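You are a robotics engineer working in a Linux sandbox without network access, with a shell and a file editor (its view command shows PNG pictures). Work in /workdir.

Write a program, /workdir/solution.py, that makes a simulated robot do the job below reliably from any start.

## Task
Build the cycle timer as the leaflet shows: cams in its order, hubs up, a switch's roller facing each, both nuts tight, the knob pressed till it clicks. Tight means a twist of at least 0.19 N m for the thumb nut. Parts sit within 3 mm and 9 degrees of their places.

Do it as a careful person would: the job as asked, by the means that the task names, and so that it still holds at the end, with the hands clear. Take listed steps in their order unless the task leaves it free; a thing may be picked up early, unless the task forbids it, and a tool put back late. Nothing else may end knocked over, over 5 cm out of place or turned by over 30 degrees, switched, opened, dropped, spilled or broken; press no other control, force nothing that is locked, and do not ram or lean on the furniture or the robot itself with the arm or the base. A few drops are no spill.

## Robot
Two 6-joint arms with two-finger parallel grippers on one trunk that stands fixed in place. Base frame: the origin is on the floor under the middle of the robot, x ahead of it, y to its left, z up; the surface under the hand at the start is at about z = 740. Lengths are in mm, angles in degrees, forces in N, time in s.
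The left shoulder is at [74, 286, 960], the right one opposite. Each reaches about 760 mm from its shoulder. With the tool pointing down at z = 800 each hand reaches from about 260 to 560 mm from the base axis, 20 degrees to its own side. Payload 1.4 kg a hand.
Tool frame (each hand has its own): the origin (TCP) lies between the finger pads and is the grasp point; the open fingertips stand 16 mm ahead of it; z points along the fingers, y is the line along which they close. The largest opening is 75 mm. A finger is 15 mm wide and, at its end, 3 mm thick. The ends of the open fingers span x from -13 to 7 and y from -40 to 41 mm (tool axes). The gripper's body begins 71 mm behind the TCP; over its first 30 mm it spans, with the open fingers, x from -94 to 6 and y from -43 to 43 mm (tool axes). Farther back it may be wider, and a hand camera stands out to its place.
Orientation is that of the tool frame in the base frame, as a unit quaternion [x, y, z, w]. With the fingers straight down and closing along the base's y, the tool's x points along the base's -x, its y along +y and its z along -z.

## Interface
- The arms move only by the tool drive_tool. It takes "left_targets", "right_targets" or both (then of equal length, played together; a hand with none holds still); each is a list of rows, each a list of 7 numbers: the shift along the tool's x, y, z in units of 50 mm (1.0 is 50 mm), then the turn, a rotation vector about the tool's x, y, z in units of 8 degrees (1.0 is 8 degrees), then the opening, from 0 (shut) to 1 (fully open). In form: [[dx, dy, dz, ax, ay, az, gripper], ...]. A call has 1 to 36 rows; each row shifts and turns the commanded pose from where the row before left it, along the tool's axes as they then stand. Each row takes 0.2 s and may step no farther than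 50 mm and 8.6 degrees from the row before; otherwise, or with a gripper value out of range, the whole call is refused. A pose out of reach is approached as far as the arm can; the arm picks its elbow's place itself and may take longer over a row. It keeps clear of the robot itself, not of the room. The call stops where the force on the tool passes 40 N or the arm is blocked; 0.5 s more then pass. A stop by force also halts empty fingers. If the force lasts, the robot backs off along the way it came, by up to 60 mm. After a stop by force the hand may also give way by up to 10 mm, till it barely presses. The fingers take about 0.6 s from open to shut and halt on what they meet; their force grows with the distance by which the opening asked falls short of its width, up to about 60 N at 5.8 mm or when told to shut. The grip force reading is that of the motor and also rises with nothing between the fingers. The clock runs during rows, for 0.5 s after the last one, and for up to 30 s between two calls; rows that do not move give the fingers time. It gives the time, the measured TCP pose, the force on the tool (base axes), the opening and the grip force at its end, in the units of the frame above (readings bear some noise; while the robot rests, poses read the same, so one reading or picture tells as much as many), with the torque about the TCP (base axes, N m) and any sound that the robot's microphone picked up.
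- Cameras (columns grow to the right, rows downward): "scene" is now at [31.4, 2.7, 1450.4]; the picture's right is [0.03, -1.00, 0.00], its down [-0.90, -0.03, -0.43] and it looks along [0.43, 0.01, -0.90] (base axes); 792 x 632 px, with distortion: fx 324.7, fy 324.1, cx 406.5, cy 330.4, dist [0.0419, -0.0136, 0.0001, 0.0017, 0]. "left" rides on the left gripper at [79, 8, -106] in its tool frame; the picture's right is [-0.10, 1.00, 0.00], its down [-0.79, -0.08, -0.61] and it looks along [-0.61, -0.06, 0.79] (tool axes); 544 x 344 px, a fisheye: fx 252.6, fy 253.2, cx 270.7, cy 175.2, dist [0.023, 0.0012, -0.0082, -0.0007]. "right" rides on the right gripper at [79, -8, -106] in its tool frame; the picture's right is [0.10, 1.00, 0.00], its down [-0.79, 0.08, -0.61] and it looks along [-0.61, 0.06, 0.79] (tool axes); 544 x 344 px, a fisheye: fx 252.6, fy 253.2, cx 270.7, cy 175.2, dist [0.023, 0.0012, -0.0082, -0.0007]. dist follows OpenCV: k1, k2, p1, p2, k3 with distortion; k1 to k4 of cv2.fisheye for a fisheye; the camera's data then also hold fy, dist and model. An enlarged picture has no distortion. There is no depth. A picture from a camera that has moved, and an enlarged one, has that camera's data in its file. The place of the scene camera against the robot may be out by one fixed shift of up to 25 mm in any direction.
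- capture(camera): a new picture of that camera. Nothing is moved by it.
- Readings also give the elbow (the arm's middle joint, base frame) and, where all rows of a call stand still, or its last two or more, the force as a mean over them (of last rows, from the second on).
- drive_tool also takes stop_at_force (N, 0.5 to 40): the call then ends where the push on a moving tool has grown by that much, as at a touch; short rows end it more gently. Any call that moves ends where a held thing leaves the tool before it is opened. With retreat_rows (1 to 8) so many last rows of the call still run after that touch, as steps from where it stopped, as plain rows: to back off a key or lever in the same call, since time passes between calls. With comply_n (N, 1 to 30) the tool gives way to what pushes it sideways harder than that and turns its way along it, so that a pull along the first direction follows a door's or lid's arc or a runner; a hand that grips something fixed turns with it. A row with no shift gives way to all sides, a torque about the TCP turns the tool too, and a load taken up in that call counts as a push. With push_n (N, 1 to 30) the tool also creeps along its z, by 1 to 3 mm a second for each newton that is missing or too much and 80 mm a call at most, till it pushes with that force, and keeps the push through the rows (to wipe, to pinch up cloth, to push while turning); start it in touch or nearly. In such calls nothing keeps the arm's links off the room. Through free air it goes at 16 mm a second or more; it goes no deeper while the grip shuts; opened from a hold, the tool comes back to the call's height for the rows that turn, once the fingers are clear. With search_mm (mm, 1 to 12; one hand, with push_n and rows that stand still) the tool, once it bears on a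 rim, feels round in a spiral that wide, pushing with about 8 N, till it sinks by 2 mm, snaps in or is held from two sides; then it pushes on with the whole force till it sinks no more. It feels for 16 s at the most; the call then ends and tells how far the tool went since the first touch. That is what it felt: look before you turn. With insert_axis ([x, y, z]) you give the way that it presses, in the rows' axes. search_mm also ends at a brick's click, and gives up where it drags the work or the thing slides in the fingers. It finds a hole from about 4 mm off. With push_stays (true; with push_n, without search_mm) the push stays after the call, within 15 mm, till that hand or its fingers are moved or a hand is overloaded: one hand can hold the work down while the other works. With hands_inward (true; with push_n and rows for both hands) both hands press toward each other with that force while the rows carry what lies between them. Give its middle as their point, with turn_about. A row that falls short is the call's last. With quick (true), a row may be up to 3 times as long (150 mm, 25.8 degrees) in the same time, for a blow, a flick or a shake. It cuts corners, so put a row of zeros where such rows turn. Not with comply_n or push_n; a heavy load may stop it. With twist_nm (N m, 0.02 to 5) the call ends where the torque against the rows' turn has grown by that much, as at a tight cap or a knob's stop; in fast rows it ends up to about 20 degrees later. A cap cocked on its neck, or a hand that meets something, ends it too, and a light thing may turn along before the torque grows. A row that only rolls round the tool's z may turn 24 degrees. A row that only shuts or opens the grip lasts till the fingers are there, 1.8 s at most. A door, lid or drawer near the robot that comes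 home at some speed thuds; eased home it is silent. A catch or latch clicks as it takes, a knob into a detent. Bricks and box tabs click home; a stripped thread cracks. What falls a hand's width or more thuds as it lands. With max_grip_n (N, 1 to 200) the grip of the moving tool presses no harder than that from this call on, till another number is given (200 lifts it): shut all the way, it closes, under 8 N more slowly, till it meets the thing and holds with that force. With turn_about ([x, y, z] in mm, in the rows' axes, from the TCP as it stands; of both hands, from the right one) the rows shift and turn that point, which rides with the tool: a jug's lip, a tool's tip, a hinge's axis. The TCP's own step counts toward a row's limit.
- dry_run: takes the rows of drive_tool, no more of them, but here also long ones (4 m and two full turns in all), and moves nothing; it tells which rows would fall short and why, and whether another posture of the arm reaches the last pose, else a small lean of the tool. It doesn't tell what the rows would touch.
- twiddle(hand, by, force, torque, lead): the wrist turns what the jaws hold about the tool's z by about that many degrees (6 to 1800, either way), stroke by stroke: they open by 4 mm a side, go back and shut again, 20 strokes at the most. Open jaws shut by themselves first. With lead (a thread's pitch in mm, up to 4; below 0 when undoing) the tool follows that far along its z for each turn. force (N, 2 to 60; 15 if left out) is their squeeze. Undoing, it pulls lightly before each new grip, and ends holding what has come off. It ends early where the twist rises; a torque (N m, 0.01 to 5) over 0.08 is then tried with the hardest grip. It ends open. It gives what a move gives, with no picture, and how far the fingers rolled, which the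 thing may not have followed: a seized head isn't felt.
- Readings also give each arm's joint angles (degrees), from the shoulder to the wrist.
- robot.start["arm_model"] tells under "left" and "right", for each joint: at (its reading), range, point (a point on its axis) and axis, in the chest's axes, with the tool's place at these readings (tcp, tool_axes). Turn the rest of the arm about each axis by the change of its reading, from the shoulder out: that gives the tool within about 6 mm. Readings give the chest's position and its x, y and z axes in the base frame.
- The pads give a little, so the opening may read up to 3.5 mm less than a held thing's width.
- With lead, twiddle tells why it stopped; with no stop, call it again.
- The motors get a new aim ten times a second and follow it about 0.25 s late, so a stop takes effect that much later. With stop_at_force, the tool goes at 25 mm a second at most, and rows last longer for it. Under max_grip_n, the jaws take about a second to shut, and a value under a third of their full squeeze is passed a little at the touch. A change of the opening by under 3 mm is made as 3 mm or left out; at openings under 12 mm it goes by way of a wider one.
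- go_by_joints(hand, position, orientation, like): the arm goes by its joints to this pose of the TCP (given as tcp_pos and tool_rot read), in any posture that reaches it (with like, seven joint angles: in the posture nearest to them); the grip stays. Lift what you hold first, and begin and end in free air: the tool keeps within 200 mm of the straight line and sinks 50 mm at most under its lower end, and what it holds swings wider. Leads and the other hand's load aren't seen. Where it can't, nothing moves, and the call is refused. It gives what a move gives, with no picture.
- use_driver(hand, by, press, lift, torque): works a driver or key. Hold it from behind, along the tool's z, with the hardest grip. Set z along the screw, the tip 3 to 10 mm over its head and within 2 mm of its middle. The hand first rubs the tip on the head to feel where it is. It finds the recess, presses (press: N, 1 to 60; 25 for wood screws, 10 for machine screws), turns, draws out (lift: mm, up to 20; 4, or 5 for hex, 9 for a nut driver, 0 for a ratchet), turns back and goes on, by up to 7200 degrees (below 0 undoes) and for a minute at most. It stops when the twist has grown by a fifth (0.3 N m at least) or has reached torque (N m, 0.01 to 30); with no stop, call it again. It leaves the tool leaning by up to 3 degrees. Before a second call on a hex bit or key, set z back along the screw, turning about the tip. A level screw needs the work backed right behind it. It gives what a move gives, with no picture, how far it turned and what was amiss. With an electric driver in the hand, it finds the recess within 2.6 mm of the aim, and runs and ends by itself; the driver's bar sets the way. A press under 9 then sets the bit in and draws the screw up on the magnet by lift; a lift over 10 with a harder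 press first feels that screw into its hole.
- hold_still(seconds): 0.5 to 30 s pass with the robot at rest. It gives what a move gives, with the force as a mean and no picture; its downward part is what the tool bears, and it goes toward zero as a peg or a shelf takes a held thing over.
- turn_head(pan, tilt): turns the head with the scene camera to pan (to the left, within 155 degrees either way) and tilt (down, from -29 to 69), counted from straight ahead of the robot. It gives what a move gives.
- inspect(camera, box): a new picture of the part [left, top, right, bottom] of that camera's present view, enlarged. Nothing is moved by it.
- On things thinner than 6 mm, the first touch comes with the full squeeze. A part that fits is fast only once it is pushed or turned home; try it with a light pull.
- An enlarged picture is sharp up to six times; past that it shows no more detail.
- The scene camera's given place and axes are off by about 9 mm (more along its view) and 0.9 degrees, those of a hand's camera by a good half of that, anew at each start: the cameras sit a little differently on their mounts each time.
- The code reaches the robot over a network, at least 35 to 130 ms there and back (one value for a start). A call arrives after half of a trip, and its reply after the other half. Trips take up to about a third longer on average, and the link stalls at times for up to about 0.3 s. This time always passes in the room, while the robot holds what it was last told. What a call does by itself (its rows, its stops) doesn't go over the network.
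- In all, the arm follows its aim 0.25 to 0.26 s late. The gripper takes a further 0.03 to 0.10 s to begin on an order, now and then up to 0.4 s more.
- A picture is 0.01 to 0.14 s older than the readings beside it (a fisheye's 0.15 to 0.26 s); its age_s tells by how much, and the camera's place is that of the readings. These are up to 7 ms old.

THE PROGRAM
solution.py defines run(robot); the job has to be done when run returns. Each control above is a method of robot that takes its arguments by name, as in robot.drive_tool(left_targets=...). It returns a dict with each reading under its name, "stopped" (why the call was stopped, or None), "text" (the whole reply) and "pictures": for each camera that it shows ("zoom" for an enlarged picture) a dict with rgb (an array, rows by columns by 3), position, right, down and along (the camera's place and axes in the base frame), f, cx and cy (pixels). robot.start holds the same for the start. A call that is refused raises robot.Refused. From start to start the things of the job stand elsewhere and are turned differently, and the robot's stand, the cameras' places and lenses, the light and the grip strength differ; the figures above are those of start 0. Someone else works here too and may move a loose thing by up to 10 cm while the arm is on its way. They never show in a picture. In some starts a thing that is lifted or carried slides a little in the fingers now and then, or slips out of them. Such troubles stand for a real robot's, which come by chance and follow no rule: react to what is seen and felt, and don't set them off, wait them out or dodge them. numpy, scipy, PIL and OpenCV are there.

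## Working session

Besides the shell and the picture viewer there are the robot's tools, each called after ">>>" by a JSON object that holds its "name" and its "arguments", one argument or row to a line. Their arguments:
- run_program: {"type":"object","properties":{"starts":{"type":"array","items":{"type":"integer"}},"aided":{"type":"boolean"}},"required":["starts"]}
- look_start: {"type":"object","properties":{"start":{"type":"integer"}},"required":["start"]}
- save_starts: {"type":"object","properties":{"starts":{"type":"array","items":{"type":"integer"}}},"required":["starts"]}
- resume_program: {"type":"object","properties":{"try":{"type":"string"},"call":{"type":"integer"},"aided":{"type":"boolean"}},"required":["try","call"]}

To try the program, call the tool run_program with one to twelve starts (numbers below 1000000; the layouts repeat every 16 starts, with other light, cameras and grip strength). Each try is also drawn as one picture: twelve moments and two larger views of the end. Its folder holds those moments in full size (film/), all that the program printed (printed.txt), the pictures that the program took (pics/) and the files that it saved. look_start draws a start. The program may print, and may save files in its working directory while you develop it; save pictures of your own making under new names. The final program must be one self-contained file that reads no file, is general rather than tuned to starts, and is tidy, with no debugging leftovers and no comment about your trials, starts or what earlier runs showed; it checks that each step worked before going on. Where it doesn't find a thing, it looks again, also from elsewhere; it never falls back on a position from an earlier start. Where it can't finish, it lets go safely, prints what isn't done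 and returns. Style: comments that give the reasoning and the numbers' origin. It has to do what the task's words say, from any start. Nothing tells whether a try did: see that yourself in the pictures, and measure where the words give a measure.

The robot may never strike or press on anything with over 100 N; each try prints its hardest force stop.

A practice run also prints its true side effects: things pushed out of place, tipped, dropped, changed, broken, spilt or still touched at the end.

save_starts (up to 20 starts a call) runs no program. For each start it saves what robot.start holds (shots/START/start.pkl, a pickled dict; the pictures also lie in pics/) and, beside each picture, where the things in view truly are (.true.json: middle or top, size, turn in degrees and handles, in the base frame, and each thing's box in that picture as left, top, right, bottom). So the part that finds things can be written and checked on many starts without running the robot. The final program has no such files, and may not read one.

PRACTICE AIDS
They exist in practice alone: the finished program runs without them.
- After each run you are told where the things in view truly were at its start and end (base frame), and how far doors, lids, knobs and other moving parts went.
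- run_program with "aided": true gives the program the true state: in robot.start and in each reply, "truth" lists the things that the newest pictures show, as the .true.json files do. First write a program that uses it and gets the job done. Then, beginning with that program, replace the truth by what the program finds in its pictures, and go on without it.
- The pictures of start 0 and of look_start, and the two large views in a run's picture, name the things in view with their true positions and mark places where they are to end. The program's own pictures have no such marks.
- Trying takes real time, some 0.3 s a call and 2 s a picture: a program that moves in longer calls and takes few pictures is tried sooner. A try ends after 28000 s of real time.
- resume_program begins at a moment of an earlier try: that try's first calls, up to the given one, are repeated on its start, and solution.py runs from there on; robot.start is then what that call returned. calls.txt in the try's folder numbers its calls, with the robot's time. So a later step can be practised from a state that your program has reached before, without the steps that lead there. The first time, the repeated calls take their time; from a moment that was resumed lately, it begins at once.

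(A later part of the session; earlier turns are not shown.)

View /workdir/pics/a.png

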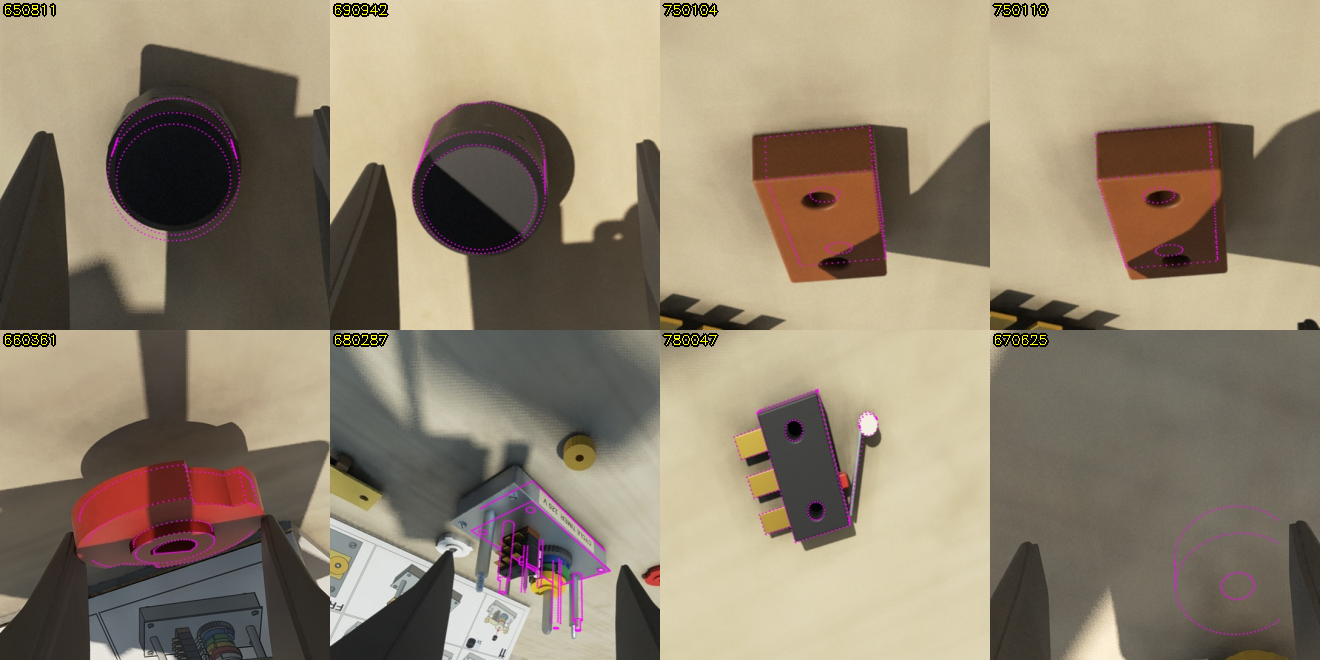

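```bash
cd /workdir; ls; wc -l src/*.py
```

```text
build.py
dev
pics
runs
shots
solution.py
src
src_024
src_029
start0
   171 src/p1_geometry.py
   333 src/p2_vision.py
   489 src/p3_parts.py
   267 src/p4_map.py
   382 src/p5_plan.py
   288 src/p6_arm.py
   336 src/p7_eyes.py
   444 src/p8_job.py
  2710 total
```

```bash
cd /workdir; cat src/p7_eyes.py
```

```text
# ---------------------------------------------------------------------------- finding things

def corners_of(thing, grow=0.):
    """Points that span the thing in a picture, in its own axes."""
    kind = thing.kind
    rim = kind.outline * (1 + grow / norm(kind.outline, axis=1)[:, None])
    top = rim * (.85, .1) if kind.name == 'frame' else rim
    return np.vstack([level(rim, 0), level(top, kind.height)])


class Eyes:
    """Keeps the map true with the head's and the hands' cameras."""
    # Patches of the table for the head camera; together they span what the arms can reach.
    PATCHES, PATCH_HALF = [(x, y) for x in (310, 630) for y in (-285, 85, 455)], 210.

    def __init__(self, link, world, arms):
        self.link, self.world, self.arms = link, world, arms

    def ready(self, side):
        """The arm, with the other one out of its way and its readings' errors known."""
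        arm = self.arms[side]
        for other in self.arms.values():
            if other is not arm:
                other.park()
        if not arm.calibrated:
            self.calibrate(arm)
        return arm

    # The head camera.

    def head_picture(self, points=None):
        """The whole view, or an enlarged one of the points."""
        if points is None:
            self.wide = View(self.link.call('capture', camera='scene')['pictures']['scene'], 'scene')
            return self.wide
        uv = self.wide.pixels(apply(inv(self.world.camera(self.wide)), points))
        size = self.wide.rgb.shape[1::-1]
        box = np.r_[np.clip(uv.min(0), 0, size), np.clip(uv.max(0), 0, size)].astype(int).tolist()
        return View(self.link.call('inspect', camera='scene', box=box)['pictures']['zoom'], 'scene')

    def sight_platform(self):
        """The robot's own platform shows how the head camera sits."""
        view = self.head_picture()
        fit = spot_platform(view, self.world.camera(view))
        if fit.score > .4:
            self.world.learn(view, self.world.platform, fit)

    def read_leaflet(self):
        """Maps the leaflet and gives the cams' names from the bottom up."""
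        world, shape = self.world, leaflet_shape()
        for glance in (None, (12, 52), (-12, 52), (0, 64)):
            if glance:
                self.link.call('turn_head', pan=glance[0], tilt=glance[1])
            wide = self.head_picture()
            fit = spot_leaflet(wide, world.camera(wide), world.table)
            if fit.score < .55:
                continue
            board = world.camera(wide) @ fit.T
            view = self.head_picture(apply(board, level(rect(-240, 240, -10, 330), 0)))
            fit = fit_shape(shape, inv(world.camera(view)) @ board, view, (), (5, 5, 8, 1, 1, 1), 4.)
            dbg_fit('leaflet', view, shape, fit)  # DEV
            order = read_cam_order(view, fit.T)
            if order:
                world.put(world.leaflet, world.camera(view) @ fit.T)
                world.learn(view, world.leaflet, fit)
                return order
        raise Trouble('the leaflet could not be read')

    def missing(self):
        loads = [arm.load for arm in self.arms.values()]
        return [thing for thing in self.world.things
                if not thing.mapped and thing.seat is None and thing not in loads]

    def is_ruled_out(self, kind, T):
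        """Whether a part at T would hang in the air, or lie where the map already has one."""
        world = self.world
        for thing in world.things:
            if thing.mapped or thing.seat is not None:
                x, y, z = apply(inv(world.place(thing)) @ T, (0, 0, kind.height / 2))
                over = (abs(thing.kind.outline).max(0) + 4 > (abs(x), abs(y))).all()
                if thing is world.frame:
                    if over != (T[2, 3] > world.table + 22) and not (kind.rest and not over):
                        return True
                elif over and (-np.inf if thing.mapped else -4) < z < thing.kind.height + 4:
                    return True
        return False

    def spot(self, view, centre, half, screens=()):
        """What a view of a patch shows of the missing kinds, as (merit, view, kind, fit)."""
        world, camera = self.world, self.world.camera(view)
        leaflet, sought = inv(camera) @ world.place(world.leaflet), []
        for thing in self.missing():
            if thing.has_fallen:
                rests = {0., thing.kind.rest}
                if abs(world.place(world.frame)[:2, 3] - centre).max() < half + 40:
                    rests |= {BASE_HEIGHT, BASE_HEIGHT + (POSTS_TOP + 3) * (world.frame.kind is CLOSED_FRAME)}
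                sought += product(thing.kind.upright.lies, rests, [True])
            else:
                sought.append((thing.kind, thing.rest, False))
        found = spot_parts(view, inv(camera) @ shift(*centre, world.table), half, dict.fromkeys(sought), screens,
                           lambda kind, T: behind_leaflet(T[:3, 3], leaflet) or self.is_ruled_out(kind, camera @ T))
        return [(merit, view, kind, fit) for merit, kind, fit in found]

    def enter(self, found):
        """Maps the missing things at their best sightings. Once a search has been in vain, a
        poorer sighting is worth the closer look that comes before each grasp."""
        world = self.world
        for merit, view, kind, fit in sorted(found, key=lambda sighting: -sighting[0]):
            T = world.camera(view) @ fit.T
            thing = next((thing for thing in self.missing() if thing.may_be(kind, T)), None)
            if thing and merit > .42 - .06 * min(thing.vain_searches, 2) and not self.is_ruled_out(kind, T):
                dbg_fit('spot ' + kind.name, view, kind.shape, fit, (), merit, T[:3, 3], yaw_of(T), 'lie %.0f' % tilt_of(kind.lie))  # DEV
                world.put(thing, T)
                if thing.has_fallen:
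                    world.lay(thing, kind, view, fit)
                elif not world.learn(view, thing, fit):
                    thing.mapped = False
                    continue
                thing.turn_is_sure, thing.last_seen = not (kind.disc or thing.has_fallen), None
                world.found_at.append(world.place(thing)[:2, 3])
                if kind.rest and thing is not world.frame and not world.sticks:
                    world.sticks = [world.place(thing) @ shift(x, 0, -kind.rest) for x in (-36, 36)]

    def survey(self):
        """Looks for the missing things with the head camera."""
        for arm in self.arms.values():
            arm.park()
        self.head_picture()
        found = []
        for x, y in self.PATCHES:
            view = self.head_picture(level(rect(x - 190, x + 200, y - 215, y + 215), self.world.table))
            found += self.spot(view, (x, y), self.PATCH_HALF)
        # A sighting at the rim of its picture is a poor one; the frame gets a picture of its own.
        frames = [sighting for sighting in found if sighting[2].name == 'frame']
        if frames:
            _, view, _, fit = max(frames, key=lambda sighting: sighting[0])
            self.find_frame(self.world.camera(view) @ fit.T, 15.)
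        self.enter(found)
        dbg('survey: missing', [thing.name for thing in self.missing()])  # DEV

    def find_frame(self, T, radius):
        """Maps the frame, which stands within radius of T, with the head camera."""
        world, frame = self.world, self.world.frame
        view = self.head_picture(apply(T, corners_of(frame, 35 + radius)))
        fit = recognise(frame.kind, inv(world.camera(view)) @ T, view, radius, 180.)
        dbg_fit('find frame', view, frame.kind.shape, fit)  # DEV
        if fit.score > frame.kind.least_score:
            world.put(frame, world.camera(view) @ fit.T)
            frame.turn_is_sure = world.learn(view, frame, fit)
            world.found_at += list(apply(world.place(frame), level(frame.kind.outline, 0))[:, :2])

    # The hands' cameras.

    def viewpoint(self, side, point, distance, roll=0., without=None):
        """Joints for a look at the point from about that far, with the last joint near roll."""
        world, options = self.world, []
        for yaw, pitch, lean, slant, farther in product(range(-180, 180, 15), (-20, 0, 15, 30), (-20, 0, 20),
                                                        (12, 25), (0, 60, 130)):
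            R = pointing_down(yaw, pitch, lean)
            ray = R @ ry(-slant)[:, 2]
            eye = point - (distance + farther) * ray
            options.append((.1 * deg(np.arccos(-ray[2])) + .04 * farther + .05 * np.hypot(pitch, lean),
                            eye, pose(R, eye - R @ world.mounts[side][:3, 3])))
        costs, eyes, tools = map(np.array, zip(*options))
        qs = world.joints(side, tools)
        costs = costs + reach_cost(world, side, tools, 0) + .06 * np.nan_to_num(abs(qs[:, 5] - roll))
        obstacles, screens = world.obstacles(), world.obstacles(without=without)
        for k in np.argsort(costs)[:np.isfinite(costs).sum()]:
            sight = np.linspace(eyes[k], point, 20)[:-2]
            if (tools[k][2, 3] > world.table + 80 and obstacles.clearance(tools[k], hand_points(75)) >= 30
                    and (without is world.frame or screens.distances(sight).min() > 4)):
                return qs[k]
        return None

    def overlook(self, thing, roll=0., distance=230.):
        """Brings the nearer hand that can to where it sees a thing on the frame."""
        point = self.world.place(thing)[:3, 3]
        for side in sorted(SIDE, key=lambda side: norm((point - arm_base(side))[:2])):
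            if self.viewpoint(side, point, distance, roll, self.world.frame) is not None:
                arm = self.ready(side)
                arm.opening = 75.
                arm.travel(self.viewpoint(side, point, distance, roll, self.world.frame))
                return arm
        raise Trouble(f'no hand can look at the {thing.name}')

    def screens(self, view, thing=None):
        """What may hide the thing: the fingers, their load and the things about it."""
        world, arm = self.world, self.arms[view.camera]
        back, hand = inv(world.camera(view)), inv(world.mounts[arm.side])
        screens = [(fingers_shape(round(view.width)), hand, 1.5)]
        if arm.load and thing is not arm.load:
            screens.append((arm.load.kind.shape, hand @ arm.held, 1.5))
        if thing and thing is not arm.load:
            here = world.place(thing)[:3, 3]
            screens += [(other.kind.shape, back @ world.place(other), 1.) for other in world.things
                        if other is not thing and (other.mapped or other.seat is not None)
                        and norm(world.place(other)[:3, 3] - here) < 130 + other.kind.radius
                        and not (thing.kind is CLOSED_FRAME and other.name == 'top plate')]
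        return screens

    def measure(self, arm, thing, view=None):
        """Where the arm sees a mapped thing, or None if it is not there. The pose is in the
        terms of this arm's model here and now, so it holds more finely than the map."""
        world, kind = self.world, thing.kind
        view = view or arm.look(apply(world.place(thing), corners_of(thing, 14 if arm.looks > 1 else 45)))
        expected, spread = world.expect(view, thing)
        screens = self.screens(view, thing)
        leeway = np.r_[5, 5, 2 * spread[2] + 1, 2 * spread[3:5] + .3, 6]
        turn = np.clip(3 * spread[5], 6, 180) if thing.turn_is_sure else 180.
        for radius, turn in ((np.clip(3 * spread[:2].max(), 6, 50), turn), (25 + kind.radius / 2, 180.)):
            fit = recognise(kind, expected, view, radius, turn, screens, leeway)
            if thing is world.frame or .25 < fit.score < .7:
                fit = polish(kind.shape, fit, expected, view, screens, leeway)
            if kind.key and turn <= 90:
                fit = right_way_round(kind, fit, view, screens, leeway, .12)
            misfit = colour_misfit(kind, fit.T, view) if thing is not world.frame else 0.
            dbg_fit('measure ' + thing.name, view, kind.shape, fit, screens, 'misfit', misfit, 'spread', spread)  # DEV
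            if fit.score < kind.least_score or misfit > 2.:
                continue
            if not (thing.turn_is_sure and world.learn(view, thing, fit)):
                world.put(thing, world.camera(view) @ fit.T)
                if not world.learn(view, thing, fit):
                    continue
            thing.turn_is_sure = True
            arm.looks += 1
            return world.camera(view) @ fit.T
        return None

    def measure_fallen(self, arm, thing):
        """The same for a part that has fallen; it also finds which way up that lies."""
        world = self.world
        view = arm.look(apply(world.place(thing), corners_of(thing, 20)))
        expected, screens = inv(world.camera(view)) @ world.place(thing), self.screens(view, thing)
        sightings = []
        for kind in thing.kind.upright.lies:
            fit = recognise_fallen(kind, expected, view, 18., screens)
            sightings.append((evidence(kind, fit, view), kind, fit))
            dbg_fit('fallen %s %.0f' % (kind.name, tilt_of(kind.lie)), view, kind.shape, fit, screens, untwist(inv(expected) @ fit.T))  # DEV
        _, kind, fit = max(sightings, key=lambda sighting: sighting[0])
        if fit.score < kind.least_score or colour_misfit(kind, fit.T, view) > 2.:
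            return None
        world.lay(thing, kind, view, fit)
        return world.place(thing)

    def measure_load(self, arm, just_taken=False):
        """Finds how the part lies in the fingers now."""
        kind, mount = arm.load.kind, self.world.mounts[arm.side]
        if arm.has_lost_load():
            raise Trouble(f'the {kind.name} slipped out of the fingers')
        view = arm.look(apply(arm.tool @ arm.held, corners_of(arm.load, 10)))
        expected, screens, leeway = inv(mount) @ arm.held, self.screens(view, arm.load), (3, 3, 2, 3, 3, 4)
        fit = fit_shape(kind.shape, expected, view, screens, leeway, 1.5)
        # A disc turns only by rolling between the fingers; its hole tells more than the clutter
        # behind it only if there is reason to ask.
        rolled = kind.disc and (just_taken or norm((fit.T - expected)[:3, 3]) > 1.2)
        if rolled or fit.score < .7:
            fit = max(fit, recognise(kind, expected, view, 8., 16., screens, leeway), key=lambda f: f.score)
        if fit.score < .7:
            fit = polish(kind.shape, fit, expected, view, screens, leeway)
        if fit.score < .5:
            fit = nudge(kind.shape, fit, view, screens, (3, 3, 10, 3, 3, 4), (1.2, 1.2, 1.5, 4, 4, 3))
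        dbg_fit('load ' + kind.name, view, kind.shape, fit, screens, untwist(inv(expected) @ fit.T))  # DEV
        if fit.score < kind.least_score:
            raise Trouble(f'the {kind.name} is not seen in the fingers')
        arm.held = mount @ fit.T

    def calibrate(self, arm):
        """Looks at the frame and at parts with the wrist turned three ways, which tells the
        joints' offsets apart."""
        world = self.world

        def face(thing, distance, roll):
            q = self.viewpoint(arm.side, world.place(thing)[:3, 3], distance, roll, thing)
            if q is not None:
                arm.travel(q)
            return q is not None
        if not any(face(world.frame, 340, roll) and self.find_bearings(arm) for roll in (0, -45, 45, -90)):
            raise Trouble(f'the {arm.side} hand\'s camera did not find its bearings')
        near = sorted((thing for thing in world.things if thing.mapped and thing is not world.frame
                       and thing.kind.repeats and not thing.kind.disc),
                      key=lambda thing: abs(norm((world.place(thing)[:3, 3] - arm_base(arm.side))[:2]) - 400))
        for thing, distance, roll in zip([world.frame] + near, (300, 260, 230), (70, -70, 0)):
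            if face(thing, distance, roll):
                self.measure(arm, thing)
        arm.calibrated = True

    def find_bearings(self, arm):
        """An arm's first look is at the frame, which nothing else resembles."""
        world, frame = self.world, self.world.frame
        if not arm.find_mount():
            return False
        view = arm.look(apply(world.place(frame), corners_of(frame, 55)))
        fit = recognise_blindly(frame.kind, world.expect(view, frame)[0], view, self.screens(view, frame))
        dbg_fit('measure frame', view, frame.kind.shape, fit)  # DEV
        return fit.score > .55 and world.learn(view, frame, fit)

    def scan(self, centre, sides=tuple(SIDE)):
        """Looks for the missing things on one patch, with the nearer hand that can."""
        point = np.r_[centre, self.world.table]
        for side in sorted(sides, key=lambda side: norm((point - arm_base(side))[:2])):
            if self.viewpoint(side, point, 320) is not None:
                arm = self.ready(side)
                q = self.viewpoint(side, point, 320)
                if q is not None:
                    arm.opening = 75.
                    arm.travel(q)
                    view = arm.look(point + level(arc(150, count=12), 0))
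                    self.enter(self.spot(view, centre, 130., self.screens(view)))
                    return

    def search(self, wanted, near=None):
        """Scans the table by hand till wanted() holds. With no pose to begin near, what lies
        under the robot's platform or behind its arms comes first, since the head cannot see it."""
        patches = [(x, y) for x in (220, 70, 400, 580) for y in range(660, -661, -165)
                   if x > 100 or abs(y) > PLATFORM_HALF[1]]
        if near is not None:
            patches.sort(key=lambda patch: norm(patch - near[:2, 3]))
        for patch in patches:
            if not wanted() and norm(np.array(self.world.found_at) - patch, axis=1).min() < 190:
                self.scan(patch)

    def find(self, thing):
        """Maps a missing thing: where it was, then from the head, then by hand all over."""
        def found():
            return thing.mapped
        if thing.last_seen is not None:
            self.scan(thing.last_seen[:2, 3])
        if not found():
            self.survey()
        self.search(found, thing.last_seen)
        if not found():
            thing.vain_searches += 1
            thing.not_at, thing.has_fallen = [], thing.has_fallen or thing.vain_searches > 1
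            raise Trouble(f'the {thing.name} was not found')
```

```bash
cd /workdir; cat src/p2_vision.py
```

```text
# ---------------------------------------------------------------------------- pictures

FAINT = .06     # a step in brightness, as a share of the brightness, that is still an edge


def to_pixels(lens, points):
    """Projects points given in the camera's axes, by OpenCV's lens models."""
    x, y, z = np.moveaxis(np.asarray(points, float), -1, 0)
    k = lens.get('dist')
    if lens.get('model') == 'fisheye':
        r = np.maximum(np.hypot(x, y), 1e-9)
        t = np.arctan2(r, z)
        s = t * (1 + k[0] * t ** 2 + k[1] * t ** 4 + k[2] * t ** 6 + k[3] * t ** 8) / r
        a, b = x * s, y * s
    else:
        z = np.maximum(z, 1e-3)
        a, b = x / z, y / z
        if lens.get('model'):
            r2 = np.minimum(a * a + b * b, 3.)
            s = 1 + k[0] * r2 + k[1] * r2 ** 2 + k[4] * r2 ** 3
            a, b = (a * s + 2 * k[2] * a * b + k[3] * (r2 + 2 * a * a),
                    b * s + k[2] * (r2 + 2 * b * b) + 2 * k[3] * a * b)
    return np.stack([lens['cx'] + lens['f'] * a, lens['cy'] + lens.get('fy', lens['f']) * b], -1)


def sample(image, uv):
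    uv = uv.astype(np.float32)
    return cv2.remap(image, uv[..., 0], uv[..., 1], cv2.INTER_LINEAR)


def edge_tensor(rgb, blur):
    """Colour gradients as (xx, xy, yy), relative to the light so that shade counts alike."""
    image = cv2.GaussianBlur(rgb.astype(np.float32), (0, 0), blur)
    light = cv2.GaussianBlur(image.max(2), (0, 0), 3 * blur) + 40
    gx, gy = cv2.Sobel(image, cv2.CV_32F, 1, 0), cv2.Sobel(image, cv2.CV_32F, 0, 1)
    gain = (float(np.hypot(blur, 1.)) * 2.5 / 8 / light) ** 2   # a sharp step reads its height
    return np.stack([(gx * gx).sum(2), (gx * gy).sum(2), (gy * gy).sum(2)], 2) * gain[..., None]


def edge_field(rgb, valid, spread=1.):
    """Edges as unit vectors of twice their angle: clutter then averages out."""
    J = edge_tensor(rgb, 1.)
    strength = J[..., 0] + J[..., 2] + (1.5 * FAINT) ** 2
    field = np.stack([J[..., 0] - J[..., 2], 2 * J[..., 1]], 2) * (valid / strength)[..., None]
    return cv2.GaussianBlur(field.astype(np.float32), (0, 0), spread)


class View:
    """A picture, with the camera that took it and the readings of that moment."""

    def __init__(self, picture, camera, q=None, width=None):
        self.lens, self.rgb, self.f = picture, picture['rgb'], picture['f']
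        self.camera, self.q, self.width = camera, q, width
        axes = np.stack([picture['right'], picture['down'], picture['along']], 1)
        self.given_pose = pose(nearest_rotation(axes), picture['position'])
        self.tensors = {}

    def pixels(self, points):
        return to_pixels(self.lens, points)

    def inside(self, uv, margin=3):
        size = np.array(self.rgb.shape[1::-1])
        return ((uv > margin) & (uv < size - 1 - margin)).all(-1)

    def colours(self, points):
        uv = self.pixels(points)
        return sample(self.rgb, uv[None])[0][self.inside(uv, 0)].astype(float)

    def from_above(self, T, z, half, scale):
        """The plane at height z over T, as a square map with scale pixels to the mm."""
        steps = np.arange(-int(half * scale), int(half * scale) + 1) / scale
        x, y = np.meshgrid(steps, steps)
        uv = self.pixels(apply(T, np.stack([x, y, np.full_like(x, z)], -1)))
        shrink = self.f / norm(T[:3, 3]) / scale
        rgb = cv2.GaussianBlur(self.rgb, (0, 0), .4 * shrink) if shrink > 1.3 else self.rgb
        return sample(rgb, uv), self.inside(uv, 3 + 2 * shrink)

    def nearest_edges(self, uv, normal, sigma):
        """Along each normal, the offset and strength of the likeliest edge."""
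        blur = 1. if sigma < 3.5 else 2.
        if blur not in self.tensors:
            self.tensors[blur] = edge_tensor(self.rgb, blur)
        step = blur / 2
        count = int(np.ceil(2.5 * sigma / step)) + 1
        offsets = np.arange(-count, count + 1) * step
        J = sample(self.tensors[blur], uv[:, None] + offsets[:, None] * normal[:, None])
        nx, ny = normal[:, :1], normal[:, 1:]
        power = np.maximum(J[..., 0] * nx * nx + 2 * J[..., 1] * nx * ny + J[..., 2] * ny * ny, 1e-12)
        g = np.sqrt(power)
        aligned = (power / (J[..., 0] + J[..., 2] + 1e-9)) ** 3
        merit = (power / (power + FAINT ** 2) * aligned * g ** .25)[:, 1:-1]
        merit = merit * ((g[:, 1:-1] >= g[:, :-2]) & (g[:, 1:-1] > g[:, 2:]))
        best = np.argmax(merit * np.exp(-.5 * (offsets[1:-1] / sigma) ** 2), 1)
        row = np.arange(len(uv))
        a, b, c = g[row, best], g[row, best + 1], g[row, best + 2]
        summit = np.clip(.5 * (a - c) / np.minimum(a - 2 * b + c, -1e-9), -1, 1)
        return offsets[best + 1] + step * summit, merit[row, best]


# ---------------------------------------------------------------------------- edge models

def arc(radius, start=0., end=360., count=None, at=(0., 0.)):
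    angles = rad(np.linspace(start, end, count or max(3, round((end - start) / 8)),
                             endpoint=end - start < 360))
    return radius * np.stack([np.cos(angles), np.sin(angles)], 1) + at


def rect(x0, x1, y0, y1):
    return np.array([[x0, y0], [x1, y0], [x1, y1], [x0, y1]], float)


def level(xy, z):
    return np.c_[xy, np.full(len(xy), z)]


class Shape:
    """The edges that a thing shows, as weighted points, and the convex lumps that hide."""

    def __init__(self, top, gap=1.2):
        self.top, self.gap = top, gap       # top: the height of the face that shows best
        self.points, self.tangents, self.weights = np.zeros((0, 3)), np.zeros((0, 3)), np.zeros(0)
        self.lumps, self.limbs = [], []

    def edge(self, corners, closed=False, weight=1., gap=None):
        corners = np.asarray(corners, float)
        if closed:
            corners = np.vstack([corners, corners[:1]])
        legs = np.diff(corners, axis=0)
        lengths = norm(legs, axis=1)
        run = np.r_[0, np.cumsum(lengths)]
        count = max(1, round(run[-1] / (gap or self.gap)))
        at = (np.arange(count) + .5) * run[-1] / count
        leg = np.searchsorted(run, at) - 1
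        tangents = legs[leg] / lengths[leg, None]
        self.points = np.vstack([self.points, corners[leg] + tangents * (at - run[leg])[:, None]])
        self.tangents = np.vstack([self.tangents, tangents])
        self.weights = np.r_[self.weights, np.full(count, weight)]

    def circle(self, radius, z, at=(0., 0.), weight=1., gap=None):
        self.edge(level(arc(radius, at=at), z), True, weight, gap or min(self.gap, radius / 2))

    def lump(self, corners):
        planes = np.unique(ConvexHull(corners).equations.round(5), axis=0).astype(np.float32)
        centre = np.mean(corners, axis=0)
        self.lumps.append((planes, centre, norm(corners - centre, axis=1).max()))

    def prism(self, xy, z0, z1):
        self.lump(np.vstack([level(xy, z0), level(xy, z1)]))

    def block(self, xy, z0, z1, foot=.6):
        self.edge(level(xy, z1), True)
        if foot:
            self.edge(level(xy, z0), True, foot)
            for corner in xy:
                self.edge([[*corner, z0], [*corner, z1]], weight=foot)
        self.prism(xy, z0, z1)

    def limb(self, radius, z0, z1, at=(0., 0.), start=0., end=360.):
        """The outline of a round side, whose place depends on where the eye is."""
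        count = max(1, round((z1 - z0) / self.gap))
        self.limbs.append((at, radius, z0 + (np.arange(count) + .5) * (z1 - z0) / count, start, end))

    def rod(self, radius, z0, z1, at=(0., 0.), top=1., foot=.5):
        for z, weight in ((z1, top), (z0, foot)):
            if weight:
                self.circle(radius, z, at, weight)
        self.limb(radius, z0, z1, at)
        self.prism(arc(radius, count=24 if radius > 8 else 10, at=at), z0, z1)

    def hides(self, points, eye, grow=-.12):
        """Which of the points have a lump between them and the eye."""
        hidden = np.zeros(len(points), bool)
        rays = eye - points
        rays /= norm(rays, axis=1)[:, None]
        for planes, centre, radius in self.lumps:
            aside = centre - points
            miss = (aside ** 2).sum(1) - np.maximum((aside * rays).sum(1), 0) ** 2
            near = np.flatnonzero((miss < (radius + 2 * abs(grow)) ** 2) & ~hidden)
            a = points[near].astype(np.float32) @ planes[:, :3].T + (planes[:, 3] - grow)
            b = (planes[:, :3] @ eye + planes[:, 3] - grow).astype(np.float32)
            t = a / (a - b + 1e-9)
            enter = np.where(a > 0, np.where(b < 0, t, 2), 0).max(1)
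            hidden[near] = enter < np.where((a <= 0) & (b > 0), t, 1).min(1)
        return hidden

    def seen_from(self, eye):
        """Points, tangents and weights of the edges that the shape itself leaves in view."""
        points, tangents, weights = [self.points], [self.tangents], [self.weights]
        for at, radius, z, start, end in self.limbs:
            dx, dy = eye[:2] - at
            if np.hypot(dx, dy) < 1.5 * radius:
                continue
            for side in (1, -1):
                angle = np.arctan2(dy, dx) + side * np.arccos(radius / np.hypot(dx, dy))
                if (deg(angle) - start) % 360 <= end - start:
                    xy = radius * np.array([np.cos(angle), np.sin(angle)]) + at
                    points.append(np.c_[np.tile(xy, (len(z), 1)), z])
                    tangents.append(np.tile([0, 0, 1.], (len(z), 1)))
                    weights.append(np.ones(len(z)))
        edges = [np.concatenate(a) for a in (points, tangents, weights)]
        shown = ~self.hides(edges[0], eye)
        return [a[shown] for a in edges]

    def stencil(self, eye, yaw, scale):
        """The edge field of the turned shape in a map of the plane of its top."""
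        points, tangents, weights = self.seen_from(rz(-yaw) @ eye)
        points, tangents = points @ rz(yaw).T, tangents @ rz(yaw).T

        def drop(p):
            return (eye + (p - eye) * ((self.top - eye[2]) / (p[:, 2:] - eye[2])))[:, :2]
        xy = drop(points)
        along = (drop(points + .1 * tangents) - xy) / .1
        weights = weights * np.minimum(norm(along, axis=1), 1)
        angle = 2 * np.arctan2(along[:, 0], -along[:, 1])
        half = int(np.ceil(abs(xy).max() * scale))
        column, row = (np.round(xy * scale).astype(int) + half).T
        stencil = np.zeros((2 * half + 1, 2 * half + 1, 2), np.float32)
        np.add.at(stencil, (row, column),
                  np.stack([np.cos(angle), np.sin(angle)], 1) * (weights / weights.sum())[:, None])
        return stencil


class MovedShape(Shape):
    """A shape as it stands at the pose T."""

    def __init__(self, shape, T, top):
        super().__init__(top)
        self.shape, self.T = shape, T

    def hides(self, points, eye, grow=-.12):
        return self.shape.hides(apply(inv(self.T), points), apply(inv(self.T), eye), grow)

    def seen_from(self, eye):
        points, tangents, weights = self.shape.seen_from(apply(inv(self.T), eye))
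        return apply(self.T, points), tangents @ self.T[:3, :3].T, weights


def visible_edges(shape, T, view, screens=()):
    """The edges of the shape at T (in the camera's axes) that the picture should show.
    A screen is (shape, pose, margin) of something that may stand in front."""
    edges = shape.seen_from(inv(T)[:3, 3])
    placed = apply(T, edges[0])
    shown = (placed[:, 2] > 10) & view.inside(view.pixels(placed))
    for screen, at, margin in screens:
        back = inv(at)
        shown[shown] = ~screen.hides(apply(back, placed[shown]), back[:3, 3], margin)
    return [a[shown] for a in edges]


def edge_normals(view, T, points, tangents):
    """Pixels and normals of the edges, and how little each is foreshortened (0 to 1)."""
    placed = apply(T, points)
    uv = view.pixels(placed)
    along = view.pixels(placed + .1 * tangents @ T[:3, :3].T) - uv
    length = norm(along, axis=1) + 1e-9
    normal = np.stack([along[:, 1], -along[:, 0]], 1) / length[:, None]
    return uv, normal, np.clip(length * placed[:, 2] / view.f / .1, 0, 1)


def fit_shape(shape, T, view, screens=(), leeway=(10, 10, 10, 3, 3, 10), reach=2.):
    """Pulls the shape from T onto the edges within reach (mm). The leeway is how far it is
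    likely to be from T, in its own axes. The score is the share of its edges found."""
    prior, start = np.diag(1 / np.square(leeway)), T
    sigma, sigmas = reach * view.f / norm(T[:3, 3]) / 2, [1.2, 1., 1.]
    while sigma > 1.2:
        sigmas.insert(-3, sigma)
        sigma *= .7
    for turn, sigma in enumerate(sigmas):
        if turn % 3 == 0:
            points, tangents, weights = visible_edges(shape, T, view, screens)
        if len(points) < 20:
            return SimpleNamespace(T=start, score=0., count=0, info=np.zeros((6, 6)))
        uv, normal, facing = edge_normals(view, T, points, tangents)
        offset, strength = view.nearest_edges(uv, normal, sigma)
        J = np.stack([((view.pixels(apply(T @ twist(d), points)) - uv) * normal).sum(1) / .01
                      for d in .01 * np.eye(6)], 1)
        home, step = untwist(inv(T) @ start), np.zeros(6)
        for _ in range(5):      # reweighted, so that stray edges lose their say
            w = weights * facing * strength / (1 + ((offset - J @ step) / (.6 * sigma)) ** 2) ** 2
            w /= 4 * sigma ** 2
            info = J.T @ (J * w[:, None])
            step = np.linalg.solve(info + prior, J.T @ (w * offset) + prior @ home)
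        T = T @ twist(step)
    found = np.minimum(strength / .5, 1) * np.exp(-.5 * ((offset - J @ step) / .9) ** 2)
    return SimpleNamespace(T=T, info=info, count=len(points),
                           score=np.average(found, weights=weights * facing + 1e-9))


def polish(shape, fit, T, view, screens, leeway):
    """Long edges that run side by side can hold a fit one edge off. So it is begun anew from
    T and from a little to each side of where it got to, and the best is kept."""
    found = pose(T[:3, :3] @ rz(yaw_of(inv(T) @ fit.T)), apply(T, (inv(T) @ fit.T)[:3, 3] * (1, 1, 0)))
    starts = [T] + [found @ shift(*step) for step in np.vstack([np.eye(3), -np.eye(3)]) * 2.5]
    return max(fit, *(fit_shape(shape, start, view, screens, leeway, 2.) for start in starts),
               key=lambda fit: fit.score)


def nudge(shape, fit, view, screens, leeway, steps):
    """Begins a fit anew from a step to each side, in shift, turn and range, till it gets no better."""
    while True:
        ray = fit.T[:3, 3] / norm(fit.T[:3, 3])
        starts = [shift(*share * leeway[2] * ray) @ fit.T for share in (-.3, -.15, .15, .3)]
        starts += [fit.T @ twist(step) for step in np.vstack([np.diag(steps), -np.diag(steps)])]
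        nudged = max((fit_shape(shape, start, view, screens, leeway, 1.2 * steps[0]) for start in starts),
                     key=lambda fit: fit.score)
        if nudged.score < fit.score + .02:
            return fit
        fit = nudged


def best_places(shape, T, view, radius, yaws, scale=1.5, count=3, apart=4.):
    """Tries the shape at all shifts up to radius and all the yaws from T; gives the best
    few as (score, pose), no two of them nearer than apart and turned alike."""
    eye = inv(T)[:3, 3]
    stencils = [shape.stencil(eye, yaw, scale) for yaw in yaws]
    reach, rim = int(radius * scale), max(map(len, stencils)) // 2
    field = edge_field(*view.from_above(T, shape.top, (reach + rim + .5) / scale, scale))
    peaks = []
    for yaw, stencil in zip(yaws, stencils):
        cut = slice(rim - len(stencil) // 2, len(field) - rim + len(stencil) // 2)
        scores = cv2.matchTemplate(field[cut, cut], stencil, cv2.TM_CCORR)
        for _ in range(count if apart > 10 else 1):
            _, score, _, spot = cv2.minMaxLoc(scores)
            peaks.append((score, (spot[0] - reach) / scale, (spot[1] - reach) / scale, yaw))
            cv2.circle(scores, spot, int(apart * scale), -1, -1)
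    kept = []
    for score, x, y, yaw in sorted(peaks, reverse=True):
        if len(kept) < count and all(np.hypot(x - k[1], y - k[2]) > apart or
                                     (apart <= 10 and abs(wrap(yaw - k[3])) > 15) for k in kept):
            kept.append((score, x, y, yaw))
    return [(score, T @ pose(rz(yaw), (x, y, 0))) for score, x, y, yaw in kept]
```

```bash
cd /workdir; cat dev/u3.py; cat build.py; ls runs | tail -15
```

```text
import sys,pickle,numpy as np,types
from u2 import *
G=lib(); L=types.SimpleNamespace(**G); GG=L.fit_shape.__globals__
GG['dbg']=GG['dbg_fit']=lambda *a,**k:None
def world_of(ck):
    st=pickle.load(open('/workdir/runs/'+ck,'rb')); w=L.World(); things=[w.leaflet]+w.things
    vars(w).update(st['w'])
    for t,d in zip(things,st['things']):
        d=dict(d)
        if 'rest' in d: t.stance=L.shift(z=d.pop('rest'))
        vars(t).update(d)
    if w.named('top plate')[0].seat is not None: w.frame.kind=L.CLOSED_FRAME
    return w
def eyes_of(w): return L.Eyes(None,w,{s:types.SimpleNamespace(load=None,side=s) for s in L.SIDE})
"""build.py [final] [stop=N] [resume=path] [extra=file] [looks=0]"""
import sys, glob, re
opt = dict(a.split('=') if '=' in a else (a, 1) for a in sys.argv[1:])
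text = ''.join(open(f).read() for f in sorted(glob.glob('/workdir/src/p*.py')))
if 'final' in opt:
    text = ''.join(l.replace('# FINAL ', '') for l in text.splitlines(True) if not l.rstrip().endswith('# DEV'))
    assert 'dbg' not in text
else:
    text += '\n\n' + open('/workdir/dev/dbg.py').read()
    if 'stop' in opt: text += 'DBG.stop = %s\n' % opt['stop']
    if 'looks' in opt: text += 'DBG.looks = %s\n' % opt['looks']
    if 'resume' in opt:
        import pickle
        text += 'DBG.resume = %r\n' % ('/workdir/runs/' + opt['resume']); print('resume at call', pickle.load(open('/workdir/runs/' + opt['resume'], 'rb'))['n'])
    if 'extra' in opt: text += open('/workdir/dev/' + opt['extra']).read()
compile(text, 'solution.py', 'exec'); open('/workdir/solution.py', 'w').write(text); print(text.count('\n'), 'lines')
028_start7
028_start8
028_start9
029_start64
029_start65
029_start66
029_start67
029_start68
029_start69
029_start71
029_start75
029_start76
029_start77
029_start78
029_start79
```

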